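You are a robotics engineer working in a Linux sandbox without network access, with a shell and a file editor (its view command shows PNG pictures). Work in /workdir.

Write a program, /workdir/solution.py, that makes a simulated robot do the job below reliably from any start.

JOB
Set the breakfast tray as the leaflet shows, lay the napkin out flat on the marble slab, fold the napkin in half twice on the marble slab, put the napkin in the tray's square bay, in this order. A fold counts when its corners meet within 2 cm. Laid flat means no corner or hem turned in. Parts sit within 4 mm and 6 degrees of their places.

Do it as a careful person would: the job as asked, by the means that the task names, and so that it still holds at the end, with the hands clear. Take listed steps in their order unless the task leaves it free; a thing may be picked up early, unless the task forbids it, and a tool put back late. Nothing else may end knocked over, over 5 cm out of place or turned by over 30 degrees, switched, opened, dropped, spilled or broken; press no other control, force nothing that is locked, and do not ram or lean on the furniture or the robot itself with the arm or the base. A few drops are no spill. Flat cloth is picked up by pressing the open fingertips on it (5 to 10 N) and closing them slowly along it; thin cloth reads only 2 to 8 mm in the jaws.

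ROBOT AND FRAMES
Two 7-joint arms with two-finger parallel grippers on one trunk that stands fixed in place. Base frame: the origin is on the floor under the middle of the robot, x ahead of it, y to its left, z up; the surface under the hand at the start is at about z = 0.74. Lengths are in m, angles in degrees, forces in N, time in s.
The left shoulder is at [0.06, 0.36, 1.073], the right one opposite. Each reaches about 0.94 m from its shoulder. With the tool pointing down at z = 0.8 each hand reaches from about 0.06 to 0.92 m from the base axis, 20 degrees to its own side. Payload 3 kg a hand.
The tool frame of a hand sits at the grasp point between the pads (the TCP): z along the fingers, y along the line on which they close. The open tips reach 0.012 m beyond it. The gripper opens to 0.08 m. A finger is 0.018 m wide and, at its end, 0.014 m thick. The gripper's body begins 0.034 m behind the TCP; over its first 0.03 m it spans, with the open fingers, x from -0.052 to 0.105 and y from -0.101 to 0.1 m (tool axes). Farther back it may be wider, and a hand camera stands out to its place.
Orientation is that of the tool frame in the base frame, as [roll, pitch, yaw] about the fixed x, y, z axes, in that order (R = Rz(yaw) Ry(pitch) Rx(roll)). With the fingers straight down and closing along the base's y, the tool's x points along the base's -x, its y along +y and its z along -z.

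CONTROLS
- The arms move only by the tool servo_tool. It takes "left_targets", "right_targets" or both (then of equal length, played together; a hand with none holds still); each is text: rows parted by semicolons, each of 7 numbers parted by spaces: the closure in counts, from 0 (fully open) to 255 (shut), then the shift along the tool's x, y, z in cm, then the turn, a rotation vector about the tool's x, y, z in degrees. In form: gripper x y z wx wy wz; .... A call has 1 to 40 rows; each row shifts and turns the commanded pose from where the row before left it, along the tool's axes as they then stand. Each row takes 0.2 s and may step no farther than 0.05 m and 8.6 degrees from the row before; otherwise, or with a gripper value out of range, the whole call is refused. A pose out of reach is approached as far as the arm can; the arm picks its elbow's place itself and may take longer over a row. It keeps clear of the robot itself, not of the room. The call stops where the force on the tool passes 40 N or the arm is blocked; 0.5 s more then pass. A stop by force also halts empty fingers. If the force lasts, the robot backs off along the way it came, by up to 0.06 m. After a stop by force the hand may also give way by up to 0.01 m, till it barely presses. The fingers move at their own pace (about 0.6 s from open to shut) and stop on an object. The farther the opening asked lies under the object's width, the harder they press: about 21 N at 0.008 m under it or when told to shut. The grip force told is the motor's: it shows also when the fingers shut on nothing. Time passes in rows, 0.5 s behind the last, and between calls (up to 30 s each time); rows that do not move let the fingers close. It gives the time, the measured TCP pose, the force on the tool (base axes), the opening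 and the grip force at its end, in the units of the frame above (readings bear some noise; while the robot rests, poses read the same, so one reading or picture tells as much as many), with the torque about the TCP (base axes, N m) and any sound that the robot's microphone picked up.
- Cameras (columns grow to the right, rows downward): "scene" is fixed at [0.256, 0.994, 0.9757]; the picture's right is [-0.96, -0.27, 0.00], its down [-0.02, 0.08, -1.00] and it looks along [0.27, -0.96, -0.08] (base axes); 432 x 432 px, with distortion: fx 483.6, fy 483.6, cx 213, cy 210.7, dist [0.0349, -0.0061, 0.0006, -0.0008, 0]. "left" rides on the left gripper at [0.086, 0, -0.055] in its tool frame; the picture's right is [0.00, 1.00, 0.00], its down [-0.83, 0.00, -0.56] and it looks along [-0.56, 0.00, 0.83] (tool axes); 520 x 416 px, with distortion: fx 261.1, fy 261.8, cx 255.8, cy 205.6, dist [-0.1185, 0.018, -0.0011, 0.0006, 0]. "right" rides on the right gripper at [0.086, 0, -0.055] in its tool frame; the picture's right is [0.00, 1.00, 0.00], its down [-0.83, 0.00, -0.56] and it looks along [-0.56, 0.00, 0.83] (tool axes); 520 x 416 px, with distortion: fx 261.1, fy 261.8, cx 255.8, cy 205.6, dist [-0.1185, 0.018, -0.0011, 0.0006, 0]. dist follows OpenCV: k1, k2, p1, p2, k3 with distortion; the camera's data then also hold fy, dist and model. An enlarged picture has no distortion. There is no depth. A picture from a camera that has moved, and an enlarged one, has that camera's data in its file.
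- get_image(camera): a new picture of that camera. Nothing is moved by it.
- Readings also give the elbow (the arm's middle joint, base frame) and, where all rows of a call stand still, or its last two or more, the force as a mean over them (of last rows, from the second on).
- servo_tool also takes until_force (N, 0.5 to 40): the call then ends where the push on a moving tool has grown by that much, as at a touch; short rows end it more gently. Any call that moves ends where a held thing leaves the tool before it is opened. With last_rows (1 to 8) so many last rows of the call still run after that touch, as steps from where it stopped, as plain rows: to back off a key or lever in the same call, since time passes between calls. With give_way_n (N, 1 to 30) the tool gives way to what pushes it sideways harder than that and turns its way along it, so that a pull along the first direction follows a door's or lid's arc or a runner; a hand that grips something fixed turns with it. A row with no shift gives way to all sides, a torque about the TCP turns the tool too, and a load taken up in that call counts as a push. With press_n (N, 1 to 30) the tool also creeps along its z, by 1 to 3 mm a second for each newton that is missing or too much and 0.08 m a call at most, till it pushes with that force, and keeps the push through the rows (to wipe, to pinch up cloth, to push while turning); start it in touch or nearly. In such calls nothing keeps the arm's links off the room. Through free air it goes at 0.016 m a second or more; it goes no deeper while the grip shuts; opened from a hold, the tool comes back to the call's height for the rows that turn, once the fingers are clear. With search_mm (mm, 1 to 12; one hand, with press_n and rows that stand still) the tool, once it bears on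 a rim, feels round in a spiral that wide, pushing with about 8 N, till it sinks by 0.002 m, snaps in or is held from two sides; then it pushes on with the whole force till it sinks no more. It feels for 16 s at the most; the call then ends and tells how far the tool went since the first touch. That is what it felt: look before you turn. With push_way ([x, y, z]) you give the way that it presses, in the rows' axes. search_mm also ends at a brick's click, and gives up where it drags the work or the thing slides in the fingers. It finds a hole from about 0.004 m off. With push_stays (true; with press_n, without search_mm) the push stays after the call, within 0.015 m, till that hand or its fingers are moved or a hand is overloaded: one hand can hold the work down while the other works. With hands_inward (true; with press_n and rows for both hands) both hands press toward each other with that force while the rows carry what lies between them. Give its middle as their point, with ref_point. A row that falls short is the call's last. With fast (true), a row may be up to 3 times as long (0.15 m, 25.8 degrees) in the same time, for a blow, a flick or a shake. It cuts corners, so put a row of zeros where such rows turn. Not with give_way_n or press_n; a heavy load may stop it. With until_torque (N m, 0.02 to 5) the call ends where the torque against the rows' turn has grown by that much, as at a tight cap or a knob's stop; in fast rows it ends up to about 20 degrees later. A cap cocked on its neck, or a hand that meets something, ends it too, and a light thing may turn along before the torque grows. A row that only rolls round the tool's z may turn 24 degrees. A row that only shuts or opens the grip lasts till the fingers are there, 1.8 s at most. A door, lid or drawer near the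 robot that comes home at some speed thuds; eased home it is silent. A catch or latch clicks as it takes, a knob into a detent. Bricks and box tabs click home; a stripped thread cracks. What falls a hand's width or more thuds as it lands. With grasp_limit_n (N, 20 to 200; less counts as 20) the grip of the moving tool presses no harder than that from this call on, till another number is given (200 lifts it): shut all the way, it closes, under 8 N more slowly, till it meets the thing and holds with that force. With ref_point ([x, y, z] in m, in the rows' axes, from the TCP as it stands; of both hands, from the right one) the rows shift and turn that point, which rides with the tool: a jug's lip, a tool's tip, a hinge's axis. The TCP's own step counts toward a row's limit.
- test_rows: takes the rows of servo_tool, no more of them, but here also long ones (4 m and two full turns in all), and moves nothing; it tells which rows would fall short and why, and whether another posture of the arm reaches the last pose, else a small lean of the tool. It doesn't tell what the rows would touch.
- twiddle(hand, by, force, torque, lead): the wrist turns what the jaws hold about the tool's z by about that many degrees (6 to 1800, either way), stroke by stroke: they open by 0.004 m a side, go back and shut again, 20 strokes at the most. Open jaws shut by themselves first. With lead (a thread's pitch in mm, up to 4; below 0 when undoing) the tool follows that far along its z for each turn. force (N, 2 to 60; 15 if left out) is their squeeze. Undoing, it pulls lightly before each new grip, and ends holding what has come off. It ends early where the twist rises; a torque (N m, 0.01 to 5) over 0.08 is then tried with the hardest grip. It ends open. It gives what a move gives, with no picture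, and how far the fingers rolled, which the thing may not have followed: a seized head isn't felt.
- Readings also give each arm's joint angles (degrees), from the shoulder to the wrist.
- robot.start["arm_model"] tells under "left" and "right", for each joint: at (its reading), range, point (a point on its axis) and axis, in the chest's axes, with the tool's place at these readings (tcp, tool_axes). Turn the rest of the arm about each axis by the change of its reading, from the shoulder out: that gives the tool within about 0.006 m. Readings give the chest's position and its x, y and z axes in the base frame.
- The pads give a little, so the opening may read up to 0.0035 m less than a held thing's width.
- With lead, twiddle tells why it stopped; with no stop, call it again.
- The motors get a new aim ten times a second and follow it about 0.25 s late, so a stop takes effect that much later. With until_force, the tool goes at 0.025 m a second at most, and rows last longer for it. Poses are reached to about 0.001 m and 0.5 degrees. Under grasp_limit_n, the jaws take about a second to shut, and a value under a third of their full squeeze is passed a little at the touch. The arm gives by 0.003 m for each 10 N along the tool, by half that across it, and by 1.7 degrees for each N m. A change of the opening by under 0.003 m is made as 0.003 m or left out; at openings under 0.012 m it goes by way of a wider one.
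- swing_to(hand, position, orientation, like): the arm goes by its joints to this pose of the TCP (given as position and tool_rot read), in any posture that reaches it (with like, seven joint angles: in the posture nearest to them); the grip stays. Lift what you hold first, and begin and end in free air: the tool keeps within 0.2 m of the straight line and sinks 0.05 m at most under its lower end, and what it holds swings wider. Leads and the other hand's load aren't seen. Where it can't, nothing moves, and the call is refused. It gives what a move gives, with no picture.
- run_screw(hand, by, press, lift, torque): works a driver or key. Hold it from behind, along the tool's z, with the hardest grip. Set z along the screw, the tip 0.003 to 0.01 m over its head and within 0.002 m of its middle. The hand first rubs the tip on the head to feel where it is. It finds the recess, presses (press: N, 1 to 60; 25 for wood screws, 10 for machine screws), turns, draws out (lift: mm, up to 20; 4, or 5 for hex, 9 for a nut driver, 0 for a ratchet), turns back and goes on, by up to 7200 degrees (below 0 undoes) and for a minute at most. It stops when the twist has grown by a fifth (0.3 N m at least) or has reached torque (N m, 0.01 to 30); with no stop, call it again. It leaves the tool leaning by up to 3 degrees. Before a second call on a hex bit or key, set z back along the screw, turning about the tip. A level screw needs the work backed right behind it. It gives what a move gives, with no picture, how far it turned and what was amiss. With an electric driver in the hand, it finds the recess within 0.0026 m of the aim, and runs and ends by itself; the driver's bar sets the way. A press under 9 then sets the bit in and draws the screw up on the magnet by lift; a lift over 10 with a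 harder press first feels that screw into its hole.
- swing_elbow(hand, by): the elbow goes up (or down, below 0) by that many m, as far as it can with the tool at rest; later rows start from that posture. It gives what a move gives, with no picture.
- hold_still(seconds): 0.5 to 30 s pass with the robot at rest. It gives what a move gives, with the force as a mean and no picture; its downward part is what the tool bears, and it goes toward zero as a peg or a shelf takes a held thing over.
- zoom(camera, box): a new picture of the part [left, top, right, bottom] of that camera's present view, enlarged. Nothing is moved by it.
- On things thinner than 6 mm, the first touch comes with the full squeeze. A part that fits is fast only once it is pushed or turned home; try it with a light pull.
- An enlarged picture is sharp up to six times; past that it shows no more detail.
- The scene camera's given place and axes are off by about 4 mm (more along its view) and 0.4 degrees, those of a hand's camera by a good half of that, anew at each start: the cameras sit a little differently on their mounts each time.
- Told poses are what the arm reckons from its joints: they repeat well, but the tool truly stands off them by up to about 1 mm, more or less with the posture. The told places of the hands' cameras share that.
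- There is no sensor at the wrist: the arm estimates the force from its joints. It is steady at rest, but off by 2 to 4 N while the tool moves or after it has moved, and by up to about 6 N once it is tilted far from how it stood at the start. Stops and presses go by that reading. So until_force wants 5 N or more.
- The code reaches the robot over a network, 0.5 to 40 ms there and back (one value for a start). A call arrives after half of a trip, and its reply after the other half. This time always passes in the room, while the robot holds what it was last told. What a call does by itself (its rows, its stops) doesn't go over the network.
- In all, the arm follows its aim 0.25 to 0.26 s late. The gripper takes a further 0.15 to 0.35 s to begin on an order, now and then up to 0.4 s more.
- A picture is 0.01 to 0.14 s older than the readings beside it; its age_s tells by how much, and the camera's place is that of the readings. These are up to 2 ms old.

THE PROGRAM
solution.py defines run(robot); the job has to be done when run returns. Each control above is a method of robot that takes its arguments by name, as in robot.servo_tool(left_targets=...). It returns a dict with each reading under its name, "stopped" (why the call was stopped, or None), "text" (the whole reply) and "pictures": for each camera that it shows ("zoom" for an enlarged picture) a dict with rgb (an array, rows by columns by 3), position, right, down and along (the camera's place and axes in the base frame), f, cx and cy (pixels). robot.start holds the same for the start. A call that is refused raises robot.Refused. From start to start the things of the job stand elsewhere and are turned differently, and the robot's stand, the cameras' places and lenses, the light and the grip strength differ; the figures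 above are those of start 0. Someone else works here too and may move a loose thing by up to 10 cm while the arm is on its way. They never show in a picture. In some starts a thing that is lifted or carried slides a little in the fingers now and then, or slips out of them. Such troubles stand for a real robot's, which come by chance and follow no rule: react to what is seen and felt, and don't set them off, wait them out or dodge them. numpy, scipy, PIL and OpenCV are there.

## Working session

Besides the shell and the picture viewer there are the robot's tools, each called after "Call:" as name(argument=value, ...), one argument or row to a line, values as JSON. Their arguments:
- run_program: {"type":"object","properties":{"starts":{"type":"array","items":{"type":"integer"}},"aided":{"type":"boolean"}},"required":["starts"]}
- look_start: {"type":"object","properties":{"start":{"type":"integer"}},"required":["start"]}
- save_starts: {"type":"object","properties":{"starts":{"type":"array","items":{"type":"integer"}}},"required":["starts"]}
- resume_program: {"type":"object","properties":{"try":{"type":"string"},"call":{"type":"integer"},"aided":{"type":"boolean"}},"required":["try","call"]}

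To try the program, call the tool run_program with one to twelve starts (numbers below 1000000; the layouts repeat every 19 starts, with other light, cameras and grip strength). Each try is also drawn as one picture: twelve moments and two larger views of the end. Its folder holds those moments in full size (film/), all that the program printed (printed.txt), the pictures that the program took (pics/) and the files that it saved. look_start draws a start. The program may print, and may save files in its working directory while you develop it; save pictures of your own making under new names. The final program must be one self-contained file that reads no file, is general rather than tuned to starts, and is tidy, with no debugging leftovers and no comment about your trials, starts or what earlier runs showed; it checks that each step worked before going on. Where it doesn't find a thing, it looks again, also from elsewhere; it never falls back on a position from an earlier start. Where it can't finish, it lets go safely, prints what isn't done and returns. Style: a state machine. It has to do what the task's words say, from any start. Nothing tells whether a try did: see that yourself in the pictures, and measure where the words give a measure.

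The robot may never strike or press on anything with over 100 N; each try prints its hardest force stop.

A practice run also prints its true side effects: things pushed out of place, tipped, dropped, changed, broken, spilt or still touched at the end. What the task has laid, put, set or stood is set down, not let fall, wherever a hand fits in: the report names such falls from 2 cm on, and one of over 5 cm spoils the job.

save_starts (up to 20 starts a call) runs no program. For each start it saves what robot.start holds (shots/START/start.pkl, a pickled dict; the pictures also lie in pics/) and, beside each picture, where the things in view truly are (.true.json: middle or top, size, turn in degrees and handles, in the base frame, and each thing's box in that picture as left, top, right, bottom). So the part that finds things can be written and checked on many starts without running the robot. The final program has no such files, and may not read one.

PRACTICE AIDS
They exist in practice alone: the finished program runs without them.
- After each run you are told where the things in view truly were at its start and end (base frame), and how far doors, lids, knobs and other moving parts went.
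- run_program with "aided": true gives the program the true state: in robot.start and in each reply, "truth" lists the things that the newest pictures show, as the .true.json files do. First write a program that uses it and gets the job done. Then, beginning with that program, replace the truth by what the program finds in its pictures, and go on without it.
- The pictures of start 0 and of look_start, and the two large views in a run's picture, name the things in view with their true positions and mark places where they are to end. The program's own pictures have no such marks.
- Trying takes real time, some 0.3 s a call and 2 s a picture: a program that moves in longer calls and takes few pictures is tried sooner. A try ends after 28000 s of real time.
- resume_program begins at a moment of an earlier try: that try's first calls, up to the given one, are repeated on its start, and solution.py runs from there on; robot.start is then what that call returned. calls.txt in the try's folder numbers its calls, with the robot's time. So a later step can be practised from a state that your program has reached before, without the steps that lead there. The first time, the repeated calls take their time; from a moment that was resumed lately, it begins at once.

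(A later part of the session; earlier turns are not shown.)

```bash
cd /workdir; cat src/90_job.py; cat dev/notray.py
```

```text
# ---------------------------------------------------------------- the job

class State(enum.Enum):
    LOOK_ROUND = "finding the slab, the tray and the leaflet"
    CALIBRATE = "calibrating the hand cameras"
    FIND_PARTS = "finding the parts"
    SET_PART = "seating a part"
    RIGHT_PART = "standing a fallen part up"
    FREE_PART = "putting a held part aside"
    CHECK_TRAY = "checking the tray"
    READ_NAPKIN = "looking at the napkin"
    SPREAD = "laying the napkin flat"
    SMOOTH = "smoothing the napkin's corners"
    TURN = "turning the napkin on the slab"
    HANG_OUT = "hanging the napkin out from a hem"
    MIDDLE = "sliding the napkin onto the slab"
    OFFER = "sliding the napkin to the table's edge"
    FOLD = "folding the napkin"
    STOW = "putting the napkin in the bay"
    CENTRE = "centring the napkin in the bay"
    FREE_NAPKIN = "letting go of the napkin"
    LAST_CHECK = "checking the finished tray"
    DONE = "done"


class Job:
    """The state machine. The step of each state gives the next state, or raises Trouble."""

    OUTLOOKS = ((0.56, -0.1), (0.5, -0.22), (0.62, 0.0))
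    CALIBRATION_VIEWS = (((-0.05, 0.4, 20, 8), (-0.05, 0.3, 100, 25), (-0.08, 0.36, 170, 10), (-0.02, 0.27, 60, 15)),
                         ((0.04, 0.3, 0, 15), (-0.12, 0.28, 140, 15), (0.0, 0.34, -30, 20)))

    def __init__(self, robot):
        self.cell = Cell(robot)
        self.arms, self.room = self.cell.arms, self.cell.room
        self.setter, self.napkin = TraySetter(self.cell), NapkinHandler(self.cell)
        self.righter = Righter(self.setter)
        self.visits, self.tries = collections.Counter(), collections.Counter()
        self.outlook, self.stowed = [], False
        # For each state: its step, the state that follows a trouble, and how often it may be entered.
        self.states = {
            State.LOOK_ROUND: (self.look_round, State.LOOK_ROUND, len(self.OUTLOOKS)),
            State.CALIBRATE: (self.calibrate_cameras, State.CALIBRATE, 2),
            State.FIND_PARTS: (self.find_parts, State.FIND_PARTS, 16),
            State.SET_PART: (self.set_part, State.FREE_PART, 30),
            State.RIGHT_PART: (self.right_part, State.FREE_PART, 16),
            State.FREE_PART: (self.free_part, State.FREE_PART, 14),
            State.CHECK_TRAY: (self.check_tray, State.CHECK_TRAY, 18),
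            State.READ_NAPKIN: (self.read_napkin, State.FREE_NAPKIN, 120),
            State.SPREAD: (self.spread, State.FREE_NAPKIN, 24),
            State.SMOOTH: (self.smooth, State.FREE_NAPKIN, 24),
            State.TURN: (self.turn, State.FREE_NAPKIN, 24),
            State.HANG_OUT: (self.hang_out, State.FREE_NAPKIN, 12),
            State.MIDDLE: (self.slide_to_middle, State.FREE_NAPKIN, 12),
            State.OFFER: (self.offer, State.FREE_NAPKIN, 30),
            State.FOLD: (self.fold, State.FREE_NAPKIN, 12),
            State.STOW: (self.stow, State.FREE_NAPKIN, 6),
            State.CENTRE: (self.centre, State.FREE_NAPKIN, 5),
            State.FREE_NAPKIN: (self.free_napkin, State.FREE_NAPKIN, 16),
            State.LAST_CHECK: (self.last_check, State.LAST_CHECK, 3),
        }

    def run(self):
        state = State.LOOK_ROUND
        while state is not State.DONE:
            step, after_trouble, most = self.states[state]
            self.visits[state] += 1
            if NO_TRAY and self.arms.reading["clock"] > 850: return print("Gave up: time")  #dev
            if self.visits[state] > most:
                return self.give_up(state)
            print("==", state.name, self.arms.reading["clock"])  #dev
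            try:
                before = state  #dev
                state = step()
                watch(self, before)  #dev
            except (Trouble, self.arms.robot.Refused) as trouble:
                print(f"Trouble while {state.value}: {trouble}.")
                state = after_trouble
        print("The tray is set, and the napkin lies folded in its bay.")

    def give_up(self, state):
        """Sets down what is held, takes the hands clear and says what is not done."""
        for free in (self.setter.free_hands, self.napkin.free_hands, self.clear_hands) if self.room.relief else ():
            with contextlib.suppress(Trouble, self.arms.robot.Refused):
                free()
        undone = [f"seat the {name}" for name in ORDER if name not in self.setter.seated]
        if not self.stowed:
            undone += ["lay the napkin flat and fold it once", "fold it a second time", "put it in the bay"][self.napkin.folds or 0:]
        print(f"Gave up {state.value}. Not done: {', '.join(undone) or 'the last check'}.")

    def clear_hands(self):
        for hand in HANDS:
            self.cell.park(hand)

    # the room

    def look_round(self):
        arms, room = self.arms, self.room
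        arms.move_both({hand: [at_height(arms.aim[hand], 1.08), Cell.parking(hand)] for hand in HANDS})
        arms.move("right", viewpoint(self.OUTLOOKS[self.visits[State.LOOK_ROUND] - 1], 0.5, 0, 16), settle=2)
        views = self.outlook
        views.append(arms.look("right"))
        room.slab, slab_score = fit_outline(views, slab_edges(), np.array([0.57, 0.0, 0.0]), 0.2, 6)
        room.tray, tray_score = fit_outline(views, tray_edges(0.015), np.append(room.on_slab(0, -0.35), 0), 0.12, 30)
        arms.move("right", viewpoint(room.on_slab(0.02, 0), 0.45, 10, 30), settle=2)
        views.append(arms.look("right"))
        room.leaflet, leaflet_score = fit_outline(views, leaflet_edges(), np.append(room.on_slab(0.16, 0), 0), 0.14, 15)
        print("slab", room.slab, slab_score, room.tray, tray_score, room.leaflet, leaflet_score)  #dev
        _SC["S"] = room.slab  #dev
        if slab_score < 0.15 or min(tray_score, leaflet_score) < 0.28:
            raise Trouble("they do not all show")
        room.chart()
        return State.CALIBRATE

    def calibrate_camera(self, hand):
        """Finds how that camera sits on its mount, and its colour cast. Gives the views that were taken for it."""
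        grid, views = to_world(self.room.slab * [1, 1, 0], make_grid((-0.2, -0.22), (0.12, 0.22), 0.001)), []
        for spots in self.CALIBRATION_VIEWS:
            views += self.cell.views(hand, *[(x, 0, far, -SIDE[hand] * yaw, slant) for x, far, yaw, slant in spots])
            correction = calibrate(views, grid) if views else None
            if correction is not None:
                self.arms.correction[hand], self.arms.white[hand] = correction, marble_tint(views, grid[::4, ::4])
                print("calib", hand, len(views), correction, self.arms.white[hand])  #dev
                return views
        raise Trouble(f"the {hand} camera's views of the slab do not agree")

    def calibrate_cameras(self):
        room, views = self.room, self.outlook
        above = self.calibrate_camera("right")[0]
        for view in views:
            view.correct(self.arms.correction["right"])
        room.slab = fit_outline(views, slab_edges(), room.slab, 0.012, 1)[0]
        room.tray = fit_outline(views, tray_edges(0.008), room.tray, 0.012, 2)[0]
        room.leaflet = fit_outline(views, leaflet_edges(), room.leaflet, 0.012, 2)[0]
        sheet = find_sheet(above, self.napkin.ground(), 0)
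        if sheet:
            room.napkin = sheet.points
        room.chart()
        self.calibrate_camera("left")
        return State.FIND_PARTS

    # the tray

    def find_parts(self):
        self.setter.survey()
        if NO_TRAY: sweep(self); self.setter.check_tray = lambda: 0; self.setter.seated = list(ORDER); return self.turn_to_napkin()  #dev
        return State.SET_PART

    def next_part(self):
        return next((name for name in ORDER if name not in self.setter.seated), None)

    def set_part(self):
        name = self.next_part()
        if name is None:
            return State.CHECK_TRAY
        if name in self.room.parts and name in self.setter.doubted:
            return State.RIGHT_PART
        print(name)  #dev
        self.setter.set_part(name)
        return State.SET_PART

    def right_part(self):
        self.righter.right(self.next_part())
        return State.SET_PART

    def free_part(self):
        self.setter.free_hands()
        return State.CHECK_TRAY

    def check_tray(self):
        self.setter.check_tray()
        return self.turn_to_napkin() if len(self.setter.seated) == len(ORDER) else State.FIND_PARTS

    # the napkin

    def turn_to_napkin(self):
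        self.room.napkin = np.zeros((0, 2))
        self.room.chart()
        return State.READ_NAPKIN

    def read_napkin(self):
        """Sees how the napkin lies, which tells whether the last step worked and what comes next."""
        napkin = self.napkin
        napkin.survey()
        if napkin.follows_end():
            if not napkin.overhangs():
                return State.OFFER
            return {None: State.HANG_OUT, 0: State.FOLD, 1: State.FOLD, 2: State.STOW}[napkin.folds]
        if napkin.folds == 2 and napkin.near_bay():
            if not napkin.in_bay() and self.visits[State.CENTRE] < 3:
                return State.CENTRE
            return State.LAST_CHECK if napkin.in_bay() and napkin.corners_meet(0.008) else State.SPREAD
        if self.tries[State.MIDDLE] > 2:
            return State.SPREAD
        if napkin.reaches_edge() and napkin.sheet.fill > 0.8:
            return State.MIDDLE
        if not (napkin.folds and napkin.has_size(napkin.folds) and napkin.corners_meet()):
            napkin.folds = None
            if not (self.tries[State.SMOOTH] and napkin.lies_flat()):
                if self.tries[State.TURN]:
                    return State.SPREAD
                if napkin.is_narrow():
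                    return State.TURN
                if napkin.has_size(0) and self.tries[State.SMOOTH] < 2:
                    return State.SMOOTH
                return State.OFFER if not self.tries[State.HANG_OUT] and napkin.find_hem() else State.SPREAD
            if not napkin.on_slab() and not self.tries[State.MIDDLE]:
                return State.MIDDLE
            napkin.folds = 0
        napkin.note_near_end()
        return State.OFFER

    def spread(self):
        """Spreads the napkin with both hands. One that lies folded, or will not open, is shaken out with one."""
        for state in (State.SMOOTH, State.MIDDLE, State.TURN, State.HANG_OUT):
            self.tries[state] = 0
        sheet = self.napkin.sheet
        folded = sheet.fill > 0.86 and sheet.size.min() < 0.19
        self.napkin.spread(one_handed=folded or (self.visits[State.SPREAD] % 4 == 0 and sheet.fill < 0.8))
        return State.READ_NAPKIN

    def smooth(self):
        self.tries[State.SMOOTH] += 1
        self.napkin.smooth_corners(again=self.tries[State.SMOOTH] > 1)
        return State.READ_NAPKIN

    def turn(self):
        self.tries[State.TURN] += 1
        self.napkin.turn_side_near()
        return State.READ_NAPKIN

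    def hang_out(self):
        self.tries[State.SMOOTH] = self.tries[State.MIDDLE] = 0
        self.tries[State.HANG_OUT] += 1
        self.napkin.hang_out()
        return State.READ_NAPKIN

    def slide_to_middle(self):
        self.tries[State.MIDDLE] += 1
        self.napkin.slide_to_middle()
        return State.READ_NAPKIN

    def offer(self):
        self.napkin.offer()
        return State.READ_NAPKIN

    def fold(self):
        self.tries[State.MIDDLE] = 0
        self.napkin.fold()
        return State.READ_NAPKIN

    def stow(self):
        self.setter.find_tray()
        self.room.chart()
        self.napkin.stow()
        return State.READ_NAPKIN

    def centre(self):
        self.napkin.centre_in_bay()
        return State.READ_NAPKIN

    def free_napkin(self):
        self.napkin.free_hands()
        return State.READ_NAPKIN

    def last_check(self):
        self.stowed = True
        self.setter.check_tray()
        if len(self.setter.seated) < len(ORDER):
            return State.FIND_PARTS
        self.clear_hands()
        return State.DONE


def run(robot):
    Job(robot).run()
NO_TRAY = True
def sweep(job):
    room, arms, cell = job.room, job.arms, job.cell
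    parts = {n: f for n, (f, _) in room.parts.items() if to_frame(room.slab, f)[1] < .30 and n != 'egg rest'}
    room.parts = {}; room.chart(); cell.park('right')
    for n, f in sorted(parts.items(), key=lambda kv: kv[1][0]):
        arms.set_opening('left', .02)
        start = pose((f[0], f[1] - .045), TOUCH + .009, -90, 20, (-12 if f[0] > .7 else 0, 0))
        try:
            if cell.travel('left', at_height(start, TABLE + .13)):
                arms.move('left', start, step=.03, until_force=15)
                arms.move('left', shifted(start, dy=room.slab[1] + .35 - f[1]), step=.015)
                arms.move('left', at_height(arms.aim['left'], TABLE + .13))
        except Trouble as t: print('sweep', t)
_last = Job.last_check
def last_check(self):
    if self.arms.reading['clock'] < 560 and not self.stowed:
        self.stowed = True; print('VAR refetch'); return State.SPREAD
    return _last(self)
Job.last_check = last_check
TraySetter.find_tray = lambda self, *a, **k: 0
_smooth = NapkinHandler.smooth_corners
def smooth_corners(self, again):
    _smooth(self, again)
    if VARIANT % 3 == 0 and not again and not _SC.get('iron'):
        _SC['iron'] = 1; a = self.arms; report(a.robot, 'iron0')
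        for hand in ('left', 'right'):
            c = self.open_corner(True, hand); self.cell.park(OTHER[hand]); a.set_opening(hand, 0.004)
            p = pose(to_world(c.frame, (.012, .012)), TOUCH, 0, -15)
            if self.room.clearance(shifted(p, dz=.007), hand_points(.004)) and self.cell.travel(hand, at_height(p, HOVER)):
                self.touch(hand, p); a.move(hand, a.aim[hand], settle=30, press_n=28); print('  iron', a.force(hand))
                a.aim[hand] = a.measured(hand); a.move(hand, at_height(p, HOVER), step=.01)
        report(a.robot, 'iron0')
NapkinHandler.smooth_corners = smooth_corners
```

```bash
cd /workdir; cat src/60_cloth.py; grep -v "^  carry" runs/057_start196/log.txt | cut -c1-220 | sed -n 1,140p
```

```text
# ---------------------------------------------------------------- finding the napkin

NAPKIN = 0.32
CHECK, BAND, FIRST_BAND = 0.0333, 0.0148, 0.002
CLOTH = TABLE + 0.002
DEEP_SHADE = 1.25
KINDS = ((0, 0), (1, 0), (1, 1), (0, 1))

Corner = collections.namedtuple("Corner", "frame kind score")
Sheet = collections.namedtuple("Sheet", "frame size fill points rim", defaults=(1, None, None))
End = collections.namedtuple("End", "frame width points dyes")


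def gingham(points, kind, blur=0.003):
    """How deeply the napkin is dyed at points given from one of its corners; the kind tells which corner it is."""
    along = np.where(kind, NAPKIN - points, points)
    band = np.clip((BAND / 2 - np.abs(wrap(along - FIRST_BAND, CHECK))) / blur + 0.5, 0, 1)
    inside = np.clip((NAPKIN / 2 - np.abs(along - NAPKIN / 2)) / blur + 0.5, 0, 1)
    return np.float32(band.mean(-1) * inside.prod(-1))


def dye_at(view, points, z=CLOTH):
    """What a view shows at these points: 0 for cream or no cloth, 0.5 for pink, 1 for red; and which are in sight."""
    tones, seen = view.tones_at(lift(points, z))
    return np.float32(np.interp(redness(tones), (0.05, 0.13, 0.35, 0.65), (0, 0.5, 0.5, 1))), seen


def corner_weight(points):
    """How much each point about a corner counts: the cloth by its tip, and more so the bare ground beside it."""
    beyond, within = norm(np.minimum(points, 0)), norm(np.maximum(points, 0))
    ground = (beyond > 0.003) & (beyond < 0.019) & (within < 0.05)
    return np.float32(np.where(ground, 4.0, (beyond <= 0.003) & (within < 0.062)))


def fit_patch(view, points, dyes, weights, frame, shift, turn, z=CLOTH):
    """The frame near the given one at which the view shows these dyes best, and how well, up to 1."""
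    step, swivel = min(0.003, shift / 2), np.degrees(1.3 / norm(points).max())
    frames = frames_around(frame, (shift, shift, turn), (step, step, swivel * step))
    while True:
        forward, left = (unit(frames[:, None, 2] + angle) for angle in (0, 90))
        shown, seen = dye_at(view, frames[:, None, :2] + points[:, :1] * forward + points[:, 1:] * left, z)
        misfit = np.where(seen, (np.minimum(shown, dyes.max()) - dyes) ** 2, 0.04)
        scores = 1 - misfit @ weights / weights.sum() / 0.07
        frame = frames[scores.argmax()]
        if step < 0.0006:
            return frame, scores.max()
        step /= 2.5
        steps = np.array([step, step, swivel * step])
        frames = frames_around(frame, 2 * steps, steps)


def fit_corner(view, corner, shift=0.004, turn=8):
    """The corner where the view shows it. One of no kind is just a square end of cloth, of any number of layers."""
    points = make_grid((-0.018, -0.018), (0.068, 0.068), 0.003).reshape(-1, 2)
    points = points[corner_weight(points) > 0]
    weights = corner_weight(points)
    if corner.kind:
        dyes = gingham(points, corner.kind)
    else:
        dyes = np.float32(0.5 * np.clip(points / 0.003 + 0.5, 0, 1).prod(-1))
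        weights = np.where(weights > 1, weights, 0.5)
    frame, score = fit_patch(view, points, dyes, weights, corner.frame, shift, turn)
    return Corner(frame, corner.kind, score)


def layer_shift(view, corner):
    """How far the top layer's corner lies within the outline of a folded napkin, told by the place of its checks.

    Endless where the checks do not run on evenly from there, as where a flap lies on them.
    """
    outline = fit_corner(view, corner._replace(kind=None), 0.012, 6).frame
    tip, face = (make_grid((0.004, 0.004), (side, side), side / 25).reshape(-1, 2) for side in (0.075, 0.135))
    guess = np.append(to_world(outline, (0.014, 0.014)), outline[2])
    frame, _ = fit_patch(view, tip, gingham(tip, corner.kind), np.ones(len(tip)), guess, 0.015, 8, CLOTH + 0.004)
    _, evenness = fit_patch(view, face, gingham(face, corner.kind, 0.005), np.ones(len(face)), frame, 0.004, 4, CLOTH + 0.004)
    print("  even", round(evenness, 2))  #dev
    return to_frame(outline, frame[:2]).max() if evenness > 0.45 else np.inf


def sheet_corner(sheet, far, hand):
    """The corner of a sheet's rectangle at its far or near end, on that hand's side."""
    signs = np.array([1 if far else -1, SIDE[hand]])
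    return Corner(np.append(to_world(sheet.frame, signs * sheet.size / 2), sheet.frame[2] + bearing(-signs) - 45), None, 0)


def find_sheet(view, grid, heading):
    """The ground that the napkin covers, with the rectangle round it, turned nearest to that heading; or None."""
    step = norm(grid[1, 0] - grid[0, 0])
    shown, seen = dye_at(view, grid)
    dyed, light = (shown > 0.25) & seen, view.tones_at(lift(grid, CLOTH))[0][..., 2]
    if dyed.any():
        dyed &= light > np.median(light[dyed]) - DEEP_SHADE
    dyed = cv2.morphologyEx(np.uint8(dyed), cv2.MORPH_OPEN, np.ones((3, 3)))
    reach = round(0.02 / step)
    disc = cv2.getStructuringElement(cv2.MORPH_ELLIPSE, (2 * reach + 1,) * 2)
    labels, count = ndimage.label(cv2.morphologyEx(np.pad(dyed, reach + 1), cv2.MORPH_CLOSE, disc))
    if not count:
        return None
    covered = ndimage.binary_fill_holes(labels == 1 + np.bincount(labels.ravel())[1:].argmax())
    covered = covered[reach + 1:-reach - 1, reach + 1:-reach - 1]
    points = grid[covered]
    if len(points) * step ** 2 < 0.004:
        return None
    rim = max(cv2.findContours(np.uint8(covered), cv2.RETR_EXTERNAL, cv2.CHAIN_APPROX_NONE)[0], key=len)[::6, 0]
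    middle, _, angle = cv2.minAreaRect(np.float32(points))
    frame = np.array([*middle, heading + wrap(angle - heading, 90)])
    size = np.ptp(to_frame(frame, points), axis=0)
    return Sheet(frame, size, len(points) * step ** 2 / np.prod(size + step / 2), points, grid[rim[:, 1], rim[:, 0]])


def end_between(view, left, right, z):
    """The end of the napkin between two places, with the checks behind it, by which it is known again."""
    frame, width = np.append((left + right) / 2, bearing(left - right) - 90), norm(left - right)
    points = make_grid((0.035, -width / 2 - 0.012), (0.115, width / 2 + 0.012), 0.005).reshape(-1, 2)
    return End(frame, width, points, dye_at(view, to_world(frame, points), z)[0])


def follow_end(view, end, z):
    """That end where the view shows it, near where it should be; or None."""
    frame, score = fit_patch(view, end.points, end.dyes, np.ones(len(end.points)), end.frame, 0.012, 5, z)
    print("  follow", (frame - end.frame) * [1000, 1000, 1], round(score, 2))  #dev
    return end._replace(frame=frame) if score > 0.7 else None


def find_corners(view, low, high):
    """The corners of the napkin that lie open on bare ground within these bounds, the plainest first."""
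    grid, around = make_grid(low - 0.072, high + 0.072, 0.002), make_grid((-0.072, -0.072), (0.072, 0.072), 0.002)
    shown, seen = dye_at(view, grid)
    plan = np.float32(np.where(seen, shown, 0.2))
    choices = [(heading, kind) for heading in np.arange(0, 360, 7.5) for kind in KINDS]
    misfits = []
    for heading, kind in choices:
        points = to_frame(np.array([0, 0, heading]), around)
        weights = corner_weight(points)
        misfits.append(cv2.matchTemplate(plan, gingham(points, kind, 0.005), cv2.TM_SQDIFF,
                                         mask=np.sqrt(weights / weights.sum())))
    least, choice = np.min(misfits, 0), np.argmin(misfits, 0)
    corners = []
    for i, j in np.argwhere((least == ndimage.minimum_filter(least, 21)) & (least < 0.04)):
        heading, kind = choices[choice[i, j]]
        corners.append(fit_corner(view, Corner(np.append(grid[i + 36, j + 36], heading), kind, 0)))
    return sorted(corners, key=lambda corner: -corner.score)


def find_grips(view, sheet):
    """The places to take the napkin by: its open corners, and places on its rim, scored by how like a corner they are."""
    corners = find_corners(view, sheet.points.min(0) - 0.02, sheet.points.max(0) + 0.02)
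    grips = [corner for corner in corners if corner.score > 0.9]
    around = [sheet.points[norm(sheet.points - place) < 0.045] for place in sheet.rim]
    usual = np.percentile([len(points) for points in around], 70)
    for place, points in zip(sheet.rim, around):
        likeness = max([0.5] + [c.score - norm(c.frame[:2] - place) for c in corners if norm(c.frame[:2] - place) < 0.03])
        if all(norm(grip.frame[:2] - place) > 0.04 for grip in grips if grip.kind):
            inward = bearing(points.mean(0) - place)
            grips.append(Corner(np.append(place - 0.005 * unit(inward), inward - 45), None,
                                likeness - 0.75 * max(len(points) / usual - 0.6, 0)))
    return sorted(grips, key=lambda grip: -grip.score)
== LOOK_ROUND 0.0
slab [ 0.6403 -0.0148  0.    ] 0.28597194464933673 [ 0.6343 -0.3628  0.    ] 0.4214914060025115 [ 0.8367  0.0463 -0.5914] 0.45140639298838703
== CALIBRATE 8.1
  elbow right [12.6, 9.7, 24.7, 121.1, -35.3, 38.6, -107.9] 18.4 -> [12.6, 9.7, 24.7, 121.1, -35.3, 38.6, -107.9] 19.2 [ 0.4  0.3  0.5  0.2 -0.1  0.2]
calib right 4 [ 0.0008  0.0007  0.0045 -0.0028  0.0022 -0.0064  0.001  -0.0002 -0.0003] [0.1104 0.1314]
  elbow left [8.7, 45.9, 42.0, 61.0, -18.0, 106.1, 25.6] 37.2 -> [22.0, 40.4, 17.9, 61.6, -3.7, 104.3, 18.1] 38.6 [-0.2 -0.9  0.1 -0.2 -0.  -0.1]
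  elbow left [8.8, 13.7, 31.5, 116.7, -39.3, 41.6, -103.7] 46.5 -> [8.8, 13.7, 31.5, 116.7, -39.3, 41.6, -103.7] 47.3 [-0.3 -0.8 -0.2 -0.  -0.1 -0.1]
calib left 4 [-0.002  -0.0004 -0.0044 -0.0012  0.0033 -0.0063  0.0005 -0.      0.    ] [0.1103 0.0974]
== FIND_PARTS 52.1
  survey egg cup [0.6241 0.275  0.74  ] 0.51
  survey beaker [0.7376 0.3032 0.74  ] 0.48
  survey butter pot [0.4779 0.3686 0.74  ] 0.45
  survey honey pot [0.8264 0.3395 0.74  ] 0.42
  survey egg rest [0.61   0.3688 0.74  ] 0.41
  survey pepper shaker [0.4876 0.3147 0.74  ] 0.39
  survey salt shaker [0.6897 0.4045 0.74  ] 0.37
  survey egg [0.5336 0.2451 0.74  ] 0.34
  elbow left [13.2, 15.4, 9.8, 130.4, -29.2, 46.5, -44.9] 70.9 -> [13.2, 15.4, 9.8, 130.4, -29.2, 46.5, -44.9] 71.7 [ 0.4 -0.9 -0.2 -0.3 -0.2  0.2]
  elbow left [10.1, 25.2, 7.6, 115.1, -29.4, 50.1, -52.2] 81.7 -> [10.1, 25.2, 7.6, 115.1, -29.4, 50.1, -52.2] 82.5 [-0.2 -1.1 -0.9 -0.3 -0.2  0.2]
== READ_NAPKIN 90.0
  v00
  sheet (array([ -0.0528,  -0.0183, -26.2345]), array([0.2073, 0.267 ]), np.float64(0.723))
== SPREAD 100.6
  pair 2.09
  v01 01 0.96 (0.545 0.110 247) 11 0.92 (0.564 -0.174 39)
  take right Corner(frame=array([ 0.564 , -0.1742, 39.0416]), kind=(1, 1), score=np.float32(0.924716))
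  v02 11 0.94 (0.566 -0.172 42)
  PINCH right [  0.5667  -0.1579   0.752  176.932   -0.       0.    ] 0.7531 0.0016
    width 0.0016
  take left Corner(frame=array([  0.5447,   0.1101, 246.5365]), kind=(0, 1), score=np.float32(0.9642196))
  v03 01 0.97 (0.542 0.111 248)
  PINCH left [   0.5476    0.0976    0.752  -157.4518   -0.        0.    ] 0.7534 0.0016
    width 0.0016
  half 0.1478019028970872 [-0.4 -1.9  0.5] [-0.5  1.2  0.4]
NAP taut [[0.523, 0.172, 0.785], [0.562, -0.133, 0.795], [0.543, -0.12, 1.087], [0.541, 0.172, 1.088]] 0.07 1.101
  back -0.28
NAP SPREAD0 [[0.465, 0.17, 0.741], [0.464, -0.151, 0.741], [0.782, -0.145, 0.752], [0.777, 0.16, 0.751]] 1.0 0.752
PAIRS SPREAD0 305/305 312/312 318/318 321/321 441/441 447/447 z [ 1.  1. 12. 11.]
== READ_NAPKIN 157.6
  elbow left [-0.3, -25.8, -26.8, 142.3, -12.8, 61.8, -19.0] 164.0 -> [-16.8, -23.4, -11.5, 142.5, -5.2, 60.7, -25.3] 165.1 [ 0.2 -0.1 -0.2  0.   0.   0.1]
  v06
  sheet (array([-0.0202,  0.0205,  0.3306]), array([0.3255, 0.327 ]), np.float64(0.96))
== SMOOTH 169.5
  smooth (0, 0.011, 0) 0 [ 0.7749 -0.1255  0.754  -0.5038 -1.1035 -0.3903] 0.055 [1.48 1.03 3.33]
  smooth (0.011, 0, 90) 0 [ 0.7737  0.1433  0.7541  2.8038  1.1182 -0.3457] 0.0546 [ 0.22 -2.01  2.92]
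NAP iron0 [[0.465, 0.17, 0.741], [0.464, -0.151, 0.741], [0.785, -0.15, 0.751], [0.785, 0.169, 0.749]] 1.0 0.751
PAIRS iron0 319/319 320/320 321/321 321/321 453/453 453/453 z [ 1.  1. 11.  9.]
  iron [-8.05  0.55 25.03]
SHORT left [-0.0025  0.0017 -0.0177  0.2     0.0513  0.3001] [  0.7724   0.1593   0.83     0.       0.     -15.    ] ['left_joint angles: [14.3, 47.2, 1.7, 91.8, -11.3, 27.3, 24.9]']
  iron [-5.31 -0.79 25.88]
SHORT right [-0.0027 -0.0013 -0.0176  0.0871 -0.0754  0.2999] [  0.7738  -0.1407   0.83     0.       0.     -15.    ] ['right_joint angles: [18.5, 48.2, -1.4, 89.8, -7.3, 28.3, 23.7]']
NAP iron0 [[0.471, 0.173, 0.741], [0.468, -0.15, 0.741], [0.789, -0.151, 0.749], [0.791, 0.168, 0.749]] 0.99 0.749
PAIRS iron0 319/319 320/320 321/321 323/323 453/453 454/454 z [1. 1. 9. 9.]
NAP SMOOTH0 [[0.471, 0.173, 0.741], [0.468, -0.15, 0.741], [0.789, -0.151, 0.749], [0.791, 0.168, 0.749]] 0.99 0.749
PAIRS SMOOTH0 319/319 320/320 321/321 323/323 453/453 454/454 z [1. 1. 9. 9.]
== READ_NAPKIN 243.6
  v10
  sheet (array([-0.0155,  0.0217, -0.3025]), array([0.3252, 0.3278]), np.float64(0.96))
  flat 00 0.97 [  0.4687   0.1717 -90.3025] 01 0.98 [ 0.4688 -0.149  -0.158 ] 10 0.94 [   0.7896    0.1713 -178.7128] 11 0.96 [ 0.7892 -0.1531 89.6975]
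  v11 00 0.97 (0.469 0.172 -90) 01 0.98 (0.469 -0.149 -0)
== OFFER 247.9
  drag None [ 1.0722 -0.6684 -0.4   ] [ 0.7257  0.3522 -0.4   ] [ 1.6 -0.5  4.7] [ 2.5 -0.5  5.4]
NAP OFFER0 [[0.403, 0.161, 0.736], [0.403, -0.16, 0.733], [0.725, -0.157, 0.75], [0.724, 0.16, 0.749]] 0.99 0.75
PAIRS OFFER0 317/317 321/321 321/321 322/322 453/453 454/453 z [-4. -7. 10.  9.]
== READ_NAPKIN 269.4
  v13
  sheet (array([-0.069 ,  0.0122,  0.3307]), array([0.306 , 0.3255]), np.float64(0.962))
  follow [ 0.  -1.2  0. ] 0.94
  end [-0.242   0.1741] [-0.242  -0.1465]
== FOLD 280.0
  SWING right [  0.4736  -0.1579   0.8697  90.2845  -3.3068 -29.9823] [35.8, 6.8, -14.4, 147.0, -93.1, 12.1, 21.9]
  SWING left [  0.4725   0.1622   0.8701 -89.9328   4.0197 -30.349 ] [37.6, 6.4, -16.3, 147.5, -93.6, 12.7, 22.5]
  joints -30 [35.5, 22.2, -8.4, 139.9, -124.9, 14.2, 61.2] [36.1, 21.9, -8.8, 140.8, -120.8, 14.8, 58.2] None
NAP under [[0.411, 0.158, 0.763], [0.412, -0.156, 0.766], [0.725, -0.157, 0.75], [0.724, 0.16, 0.749]] 0.99 0.766
NAP shut [[0.407, 0.158, 0.762], [0.409, -0.156, 0.764], [0.721, -0.158, 0.75], [0.719, 0.161, 0.749]] 0.98 0.764
  intool left 0.0016 [14.6 -0.1 -2.9]
  intool right 0.0016 [12.9 -0.1 -6.9]
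  v16
  v17
  taut 0.143967038631652 0.14935271172630243 0.3206207388795881 -7.772792939420378e-05 [ 0.5 -3.8 -0.6] [1.9 3.4 0.9]
NAP taut [[0.463, 0.165, 0.903], [0.465, -0.16, 0.907], [0.694, -0.157, 0.75], [0.692, 0.159, 0.749]] 0.71 0.907
  intool left 0.0016 [14.6 -0.8 -2.6]
  intool right 0.0016 [12.   0.2 -6.2]
NAP k1 [[0.597, 0.164, 0.827], [0.599, -0.159, 0.83], [0.694, -0.157, 0.75], [0.691, 0.159, 0.749]] 0.54 0.83
  v20 99 0.84 (0.693 0.161 -182)
  v21 99 0.84 (0.695 -0.159 93)
NAP end [[0.67, 0.163, 0.766], [0.672, -0.16, 0.769], [0.697, -0.158, 0.748], [0.695, 0.159, 0.748]] 0.51 0.769
  intool left 0.0016 [13.7  0.1 -2.6] [ 8.9 25.2 15.1]
  intool right 0.0016 [12.5  0.2 -6.2] [  9.9 -24.9  14.6]
  v23 99 0.88 (0.697 0.166 -181)
  v24 99 0.87 (0.693 -0.165 85)
  drawn [4, -2]
NAP FOLD1 [[0.696, 0.162, 0.748], [0.7, -0.16, 0.75], [0.699, -0.159, 0.748], [0.696, 0.16, 0.746]] 0.5 0.75
PAIRS FOLD1 2/1 3/2 319/319 320/320 321/321 322/322 z [ 8. 10.  8.  6.]
== READ_NAPKIN 313.4
  v26
  sheet (array([ -0.0253,   0.0103, -89.3829]), array([0.3301, 0.1632]), np.float64(0.957))
  tips [np.float32(0.94), np.float32(0.95)]
  even 0.86
  even 0.92
  meet 6.0 [163. 330.]
  v27 99 0.81 (0.697 0.167 -178) 99 0.81 (0.537 0.163 -89)
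== OFFER 324.7
  slide None [ 0.5528  0.0028  0.7535 45.8     0.      0.    ]
NAP OFFER1 [[0.398, 0.079, 0.728], [0.717, 0.079, 0.749], [0.717, 0.078, 0.747], [0.399, 0.079, 0.728]] 0.5 0.749
PAIRS OFFER1 1/1 2/1 319/318 319/318 320/319 320/319 z [-12.   9.   7. -12.]
== READ_NAPKIN 340.3
  v29
  sheet (array([-0.0736,  0.0103,  0.0123]), array([0.2978, 0.1628]), np.float64(0.955))
  follow [-6.72   -1.8     0.6648] 0.95
  end [-0.2557  0.0932] [-0.2538 -0.0668]
== OFFER 344.7
  elbow right [5.8, 18.1, 28.3, 142.3, -10.9, 18.7, -48.4] 349.2 -> [5.8, 18.1, 28.3, 142.3, -10.9, 18.7, -48.4] 350.0 [-0.9 -0.8 -2.1  0.3 -0.1 -0.1]
  drag None [-0.3443 -1.1574 -0.6   ] [ 0.1148 -0.112  -0.1   ] [-2.1  1.1  5. ] [-2.1 -0.3  3.6]
NAP OFFER1 [[0.399, 0.08, 0.732], [0.716, 0.08, 0.749], [0.717, 0.078, 0.747], [0.399, 0.079, 0.731]] 0.51 0.749
PAIRS OFFER1 1/1 3/2 317/317 318/317 318/318 318/318 z [-8.  9.  7. -9.]
== READ_NAPKIN 365.5
  v31
  sheet (array([-0.0735,  0.0107,  0.3306]), array([0.297 , 0.1635]), np.float64(0.956))
  follow [-5.28   -1.32    0.4231] 0.96
  end [-0.2539  0.0937] [-0.2527 -0.0663]
== OFFER 376.9
  elbow right [6.3, 18.2, 27.8, 141.9, -9.5, 19.0, -49.1] 381.4 -> [6.3, 18.2, 27.8, 141.9, -9.4, 19.1, -49.1] 382.2 [ 0.3  0.1 -1.3 -0.   0.1  0.2]
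  drag None [-0.8436 -0.4616 -0.4   ] [-0.4862 -0.2067 -0.2   ] [-1.9 -1.6  3.2] [-2.5  0.   4.7]
NAP OFFER1 [[0.399, 0.08, 0.732], [0.716, 0.08, 0.749], [0.716, 0.078, 0.747], [0.4, 0.079, 0.731]] 0.51 0.749
PAIRS OFFER1 2/1 3/2 316/316 317/316 317/317 317/317 z [-8.  9.  7. -9.]
== READ_NAPKIN 397.8
  v33
  sheet (array([-0.0735,  0.0107,  0.3306]), array([0.297 , 0.1635]), np.float64(0.955))
  follow [-5.28   -1.2     0.3626] 0.96
  end [-0.2538  0.0938] [-0.2528 -0.0662]
== OFFER 409.1
  elbow right [7.2, 17.9, 27.1, 142.0, -10.0, 19.1, -48.6] 413.6 -> [7.2, 17.9, 27.1, 142.0, -10.0, 19.1, -48.6] 414.4 [-0.4 -0.2 -1.   0.1 -0.3 -0.1]
  drag None [-0.3457 -0.5484 -0.6   ] [-0.7901  0.615  -0.3   ] [-3.3  1.5  4.2] [-0.4 -1.2  3.9]
NAP OFFER1 [[0.399, 0.08, 0.731], [0.716, 0.08, 0.749], [0.716, 0.078, 0.747], [0.399, 0.08, 0.73]] 0.51 0.749
PAIRS OFFER1 1/0 3/2 317/317 317/317 318/317 318/317 z [ -9.   9.   7. -10.]
== READ_NAPKIN 429.5
  v35
  sheet (array([-0.0735,  0.0108,  0.3306]), array([0.297 , 0.1635]), np.float64(0.955))
  follow [-6.     -1.2     0.3626] 0.95
```

```bash
cd /workdir; python3 dev/sc2.py 057; python3 dev/f1.py 1 057; python3 dev/f2.py 057; for s in 192 195 201 203 208; do echo; echo "#### $s"; grep -E "^==|follow|  end |PAIRS OFFER1|Trouble|HARD" runs/057_start$s/log.txt | awk '/FOLD/{f=1} f' | grep -v READ_NAP | cut -c1-130 | head -44; done
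```

```text
057_190 -20 end 23 ( 21  -2   4) ( 22  -3  -2) | und ( -3  -5  29) (  3  -4  26) | 0.0024 [18.5 -1. -0.5] [18.3 -0.4 -2.4] | 8/8
057_198 -30 end 24 ( 17  -3   2) (  8   2   3) | und (  4  -8  33) ( -4  -2  24) | 0.0022 [12.6 -0.2 -8.1] [19.8 -1.2 3.3] | 15/15
057_202 -30 end 24 ( 20  -5   1) ( 19  -4   2) | und (  8  -9  31) (  5  -7  27) | 0.0023 [13.5 0.3 -6.3] [16.8 -0.2 -3.5] | 5/5
057_205 -30 end 24 ( 18   7  -3) ( 11   4  -6) | und ( 10   2  29) (  7   1  21) | 0.0024 [17.2 -0.8 -0.5] [ 16.1  0.2 -10.2] | 20/18
057_206 -30 end 26 ( 19  -6  -2) ( 15 -11  -7) | und (  0 -15  37) (  5 -17  28) | 0.0023 [ 4.3  0. -12.4] [ 1.8 -0.8 -6.8] | 11/9
057_207 -30 end 27 ( 24  -8  12) ( 14  -1  -2) | und ( -2 -12  44) ( -4  -3  26) | 0.0028 [ -0.6  0.1 -14.2] [22.8 -0.9 -1.3] | 28/26
057_208 -30 end 26 ( 19  -3  -7) ( 23 -11  -9) | und (  7  -5  35) (  9 -18  30) | 0.0029 [ 7.7  0.1 -19.2] [-5.1 -0.1 -6.2] | 24/24
057 190 gap(  2  -3) est(  6   5) z 7 drawn(  7   1) inhand( -1   5) rel( 23  -4) || gap(  4   1) est( 10  -1) z13 drawn( 11  -4) inhand(  1 -10) rel( 28  -1)
057 192 gap(  5  -1) est(  5  -2) z 5 drawn(  4   1) inhand(  1   5) rel( 28   1) || gap( -2  -2) est( -1   2) z 5 drawn(  4   1) inhand(  0 -15) rel( 27   7)
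057 195 gap(  9  -2) est(  4   2) z 2 drawn(  1   1) inhand( -0   3) rel( 30   0) || gap(  7  -4) est( 11   2) z13 drawn(  9  -4) inhand( -1 -13) rel( 28   0)
057 196 gap(  0   2) est(  2   2) z 9 drawn(  5   1) inhand(  0  14) rel( 26  -1) || gap(  1  -1) est(  1  -2) z10 drawn(  5  -2) inhand( -0 -12) rel( 28   0)
057 198 gap( -4  11) est(  4  11) z14 drawn( 14   4) inhand( -0  16) rel( 28  -1) || gap(  9   3) est(  8   0) z11 drawn(  4   0) inhand( -0 -10) rel( 26   2)
057 201 gap( 11   1) est(  7  -2) z 1 drawn(  3  -1) inhand( -0  18) rel( 30  -8) || gap( 12   1) est(  6   0) z 8 drawn(  3  -3) inhand(  0 -11) rel( 32   1)
057 202 gap( -1   1) est(  3   4) z 9 drawn(  9   1) inhand( -0  12) rel( 31  -5) || gap(  1  -5) est( -3   0) z 1 drawn(  4  -3) inhand( -0 -13) rel( 32  -5)
057 203 gap(-19  15) est( -1   8) z 3 drawn(  1   1) inhand( -0  13) rel(  6  -2) || gap( 14   1) est(  4  -3) z 5 drawn(  0   0) inhand(  0  -2) rel( 33   3)
057 203 gap(-14  -2) est( -2   5) z 9 drawn(  7   4) inhand(  0  -1) rel( 20   4) || gap(  9   0) est(  9  -3) z 5 drawn(  4   0) inhand(  0  -8) rel( 24   6)
057 205 gap(  3   5) est(  1   2) z 1 drawn(  4   2) inhand( -0   3) rel( 29   5) || gap( 16   2) est( 10   2) z 5 drawn(  0  -1) inhand( -0  -8) rel( 30   7)
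057 206 gap(  8   1) est(  6  -1) z 5 drawn(  3   0) inhand( -1  13) rel( 29  -2) || gap(  5   2) est(  4   7) z 5 drawn(  5  -2) inhand( -0 -14) rel( 31  -1)
057 207 gap( -2  12) est(  3   7) z 8 drawn(  5  -2) inhand( -2  13) rel( 26  -4) || gap(  7   8) est(  3  -3) z 1 drawn(  6  -1) inhand(  1  -5) rel( 33  10)
057 208 gap(  6  -5) est(  7   1) z13 drawn(  8   1) inhand(  1   9) rel( 29  -5) || gap(  2 -11) est(  5  -3) z14 drawn(  8  -3) inhand(  0 -17) rel( 25  -1)
057_start190 fold ( -2   3) (  0   5) ( -5   6)  bay ( -3   2) ( -1   5) ( -4   6)
057_start198 fold ( -3   8) (  8   3) ( -6   8)  bay ( -3   8) (  5   3) (-10   9)
057_start202 fold (  4   2) (  2   3) ( -1   4)  bay (  2   3) (  1   4) ( -1   6)
057_start205 fold ( -4  17) (  0  15) (-12  14)  bay ( -2  19) (-18  19) (-29  20)
057_start206 fold ( -1   5) (  1   0) ( -5  -3)  bay ( -2   4) (  1  -0) ( -5  -3)
057_start207 fold ( -8   8) (  9 -12) ( -8   8)  bay ( -8   8) (  6 -14) ( -8   8)
mean ( -2   7) (  3   2) ( -6   6) ( -3   7) ( -1   3) ( -9   8)
sd   (  4   5) (  4   8) (  3   5) (  3   6) (  8  10) (  9   7)

#### 192
== FOLD 434.8
== OFFER 479.5
PAIRS OFFER1 1/1 10/8 312/311 312/312 318/317 318/317 z [-10. -16.   5.   5.]
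  follow [-4.8     0.      1.2667] 0.94
  end [-0.2546  0.1264] [-0.251  -0.0364]
== OFFER 502.2
PAIRS OFFER1 1/1 9/6 311/311 311/311 316/315 316/316 z [-10. -17.   5.   5.]
  follow [-3.72   -2.28    1.3874] 0.94
  end [-0.2537  0.1241] [-0.2497 -0.0387]
== OFFER 534.0
PAIRS OFFER1 1/1 8/6 311/311 311/311 316/315 316/315 z [-10. -16.   5.   5.]
  follow [-4.2    -1.2     1.2064] 0.93
  end [-0.2539  0.1252] [-0.2505 -0.0376]
== OFFER 565.4
PAIRS OFFER1 1/1 8/6 311/311 311/311 316/315 316/315 z [-10. -16.   5.   5.]
  follow [-4.2    -1.2     1.2064] 0.93
  end [-0.2539  0.1252] [-0.2505 -0.0376]
== OFFER 596.9
PAIRS OFFER1 1/1 9/7 311/311 311/311 317/316 317/317 z [-10. -16.   5.   5.]
  follow [-3.72   -1.8     1.2667] 0.94
  end [-0.2535  0.1246] [-0.2499 -0.0382]
== OFFER 629.1
PAIRS OFFER1 1/1 9/7 310/310 310/310 316/315 316/315 z [-11. -17.   5.   5.]
  follow [-4.32   -1.2     1.2064] 0.94
  end [-0.254   0.1252] [-0.2506 -0.0376]
== OFFER 661.4
PAIRS OFFER1 1/1 10/8 310/310 310/310 317/316 317/317 z [-11. -17.   5.   5.]
  follow [-4.2   -2.28   1.508] 0.94
  end [-0.2543  0.1241] [-0.2501 -0.0387]
== OFFER 693.7
PAIRS OFFER1 1/1 10/7 310/310 310/310 316/315 316/315 z [-10. -17.   5.   5.]
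  follow [-3.72   -0.96    1.0858] 0.94
  end [-0.2533  0.1255] [-0.2502 -0.0374]
== OFFER 725.9
PAIRS OFFER1 1/1 10/8 310/310 310/310 317/316 317/316 z [-10. -17.   5.   5.]
  follow [-4.32   -0.72    0.9651] 0.93
  end [-0.2537  0.1257] [-0.2509 -0.0372]
== OFFER 758.9
PAIRS OFFER1 1/1 9/7 310/310 310/310 317/316 317/317 z [-10. -16.   5.   5.]
  follow [-4.32   -1.68    1.4477] 0.94
  end [-0.2544  0.1247] [-0.2503 -0.0381]
== OFFER 792.1
Trouble while sliding the napkin to the table's edge: the left hand was stopped on its way (fell short).
== FREE_NAPKIN 806.2

#### 195
== FOLD 697.2
== OFFER 741.7
PAIRS OFFER1 8/8 13/9 309/307 312/311 315/314 318/317 z [-21. -12.  11.   8.]
  follow [-6.      0.72   -0.7264] 0.91
  end [-0.253   0.1261] [-0.255  -0.0347]
== OFFER 763.0
PAIRS OFFER1 8/8 10/8 310/309 314/313 315/314 318/317 z [-19. -12.  11.   8.]
  follow [-4.8     0.48   -0.2421] 0.86
  end [-0.2525  0.1259] [-0.2531 -0.0349]
== OFFER 796.5
PAIRS OFFER1 8/8 10/8 310/309 314/312 315/314 318/317 z [-19. -12.  11.   8.]
  follow [-4.68    0.48   -0.2421] 0.84
  end [-0.2523  0.1259] [-0.253  -0.0349]
== OFFER 829.7
PAIRS OFFER1 8/8 9/6 311/310 315/314 315/313 318/317 z [-18. -12.  11.   8.]
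  follow [-4.68    0.48   -0.2421] 0.84
  end [-0.2523  0.1259] [-0.253  -0.0349]

#### 201
== FOLD 413.9
== OFFER 457.8
PAIRS OFFER1 12/12 17/16 300/298 302/300 311/310 313/312 z [  4.   4. -26. -30.]
  follow [ -7.68   -11.52     3.7251] 0.95
  end [-0.2609  0.1109] [-0.2508 -0.0437]
== OFFER 478.8
PAIRS OFFER1 11/11 16/15 292/290 293/291 304/303 305/304 z [  4.   4. -21. -25.]
  follow [-7.2     0.84   -0.0611] 0.79
  end [-0.2551  0.1234] [-0.2553 -0.0315]
== OFFER 513.4
PAIRS OFFER1 12/12 15/15 294/293 295/294 306/305 308/306 z [  4.   4. -24. -26.]
  follow [-7.2    -3.      1.8931] 0.82
  end [-0.2578  0.1195] [-0.2527 -0.0353]
== OFFER 547.5
HARD 568.0 {'press_n': 4} stopped in row 3 (right hand): the force on the tool passed its limit at 40 N (the readings are from aft
PAIRS OFFER1 12/12 15/15 294/293 295/294 306/305 307/306 z [  4.   4. -23. -26.]
  follow [-7.2    -1.8     1.1603] 0.81
  end [-0.2568  0.1207] [-0.2537 -0.0342]
== OFFER 584.4
PAIRS OFFER1 12/12 15/15 293/291 294/292 306/305 307/306 z [  4.   4. -23. -26.]
  follow [-7.68  -2.28   1.771] 0.82
  end [-0.2581  0.1202] [-0.2533 -0.0346]
== OFFER 620.9
PAIRS OFFER1 11/11 14/13 291/289 292/290 302/301 303/302 z [  4.   4. -22. -25.]
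  follow [-7.2    -0.48    0.6107] 0.77
  end [-0.256   0.1221] [-0.2544 -0.0328]
== OFFER 658.4
PAIRS OFFER1 11/11 14/13 290/289 292/290 302/301 303/302 z [  4.   4. -21. -25.]
  follow [-7.68   -0.48    0.2443] 0.76
  end [-0.256   0.1221] [-0.2554 -0.0328]
== OFFER 692.5
PAIRS OFFER1 11/11 15/15 293/291 294/292 306/305 308/306 z [  4.   4. -26. -28.]
  follow [-11.52    -4.2      1.5267] 0.78
  end [-0.2616  0.1184] [-0.2575 -0.0365]
== OFFER 727.1
PAIRS OFFER1 11/11 14/14 292/291 294/292 305/303 306/305 z [  4.   4. -24. -28.]
  follow [-12.      -1.2      0.6107] 0.78
  end [-0.2608  0.1214] [-0.2592 -0.0335]
== OFFER 762.1
HARD 781.3 {'press_n': 4} stopped in row 3 (right hand): the force on the tool passed its limit at 40 N (the readings are from aft
PAIRS OFFER1 11/11 15/15 292/290 293/291 305/303 306/305 z [  4.   4. -24. -28.]
  follow [-12.      -1.8      0.6717] 0.78
  end [-0.2609  0.1208] [-0.2591 -0.0341]
== OFFER 794.6

#### 203
== FOLD 337.9
== SPREAD 383.2
== SPREAD 415.7
== SPREAD 447.1
== SPREAD 514.4
== SPREAD 572.7
== SMOOTH 633.7
== SMOOTH 679.4
== OFFER 697.0
  follow [13.68   -5.52    4.3103] 0.87
  end [-0.2404  0.1995] [-0.2163 -0.1207]
== OFFER 731.3
  follow [ 0.48   -0.48    0.9052] 0.8
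  end [-0.2441  0.2051] [-0.239 -0.116]
== FOLD 763.4
== OFFER 808.5
PAIRS OFFER1 14/14 18/9 305/305 306/306 306/305 308/306 z [ 18.   2. -12.  -9.]
  follow [-5.28   -7.32    1.8275] 0.97
  end [-0.2558  0.1168] [-0.2508 -0.0414]
== OFFER 831.7
PAIRS OFFER1 16/16 18/9 303/303 305/304 306/306 307/306 z [18.  2. -6. -4.]

#### 208
== FOLD 467.4
== OFFER 510.7
PAIRS OFFER1 9/8 10/9 307/307 312/311 317/316 321/320 z [-10.   8.   5. -14.]
  follow [-6.      1.2    -0.8346] 0.97
  end [-0.2528  0.098 ] [-0.2552 -0.0656]
== OFFER 532.2
PAIRS OFFER1 10/9 10/9 308/308 313/313 317/317 323/322 z [-6.  8.  5. -9.]
  follow [-3.48    1.8    -0.8942] 0.95
  end [-0.2502  0.0986] [-0.2528 -0.065 ]
== OFFER 563.5
PAIRS OFFER1 9/8 9/9 308/308 313/312 316/316 321/320 z [ -9.   8.   5. -11.]
  follow [-4.8     1.2    -0.8346] 0.96
  end [-0.2516  0.098 ] [-0.254  -0.0656]
== OFFER 593.8
PAIRS OFFER1 9/8 9/8 308/308 313/312 316/316 321/320 z [ -8.   8.   5. -11.]
  follow [-4.8     0.72   -0.7154] 0.95
  end [-0.2518  0.0975] [-0.2538 -0.0661]
== OFFER 624.1
PAIRS OFFER1 9/8 9/9 309/309 313/312 317/317 321/320 z [ -8.   8.   5. -11.]
  follow [-4.32    0.48   -0.5962] 0.95
  end [-0.2515  0.0973] [-0.2532 -0.0663]
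== OFFER 655.3
PAIRS OFFER1 9/8 9/9 309/309 313/312 317/317 321/320 z [ -8.   8.   5. -10.]
  follow [-4.2     0.72   -0.9539] 0.95
  end [-0.2508  0.0975] [-0.2536 -0.0661]
== OFFER 686.5
PAIRS OFFER1 9/8 9/9 309/309 313/312 317/317 321/320 z [ -8.   8.   5. -11.]
  follow [-4.2     0.72   -0.7154] 0.94
  end [-0.2512  0.0975] [-0.2532 -0.0661]
== OFFER 717.7
PAIRS OFFER1 8/8 9/8 309/309 313/312 317/317 321/320 z [ -8.   8.   5. -10.]
  follow [-4.2     0.     -0.5962] 0.95
  end [-0.2513  0.0968] [-0.2531 -0.0668]
== OFFER 748.9
PAIRS OFFER1 9/8 9/9 309/309 312/312 317/317 321/320 z [ -8.   8.   5. -10.]
  follow [-4.2     1.8    -0.8942] 0.95
  end [-0.2509  0.0986] [-0.2535 -0.065 ]
== OFFER 780.0
PAIRS OFFER1 9/8 9/9 309/309 314/313 317/317 322/321 z [-7.  8.  5. -9.]
  follow [-3.48    0.     -0.5962] 0.95
  end [-0.2506  0.0968] [-0.2523 -0.0668]
== FOLD 811.1
```

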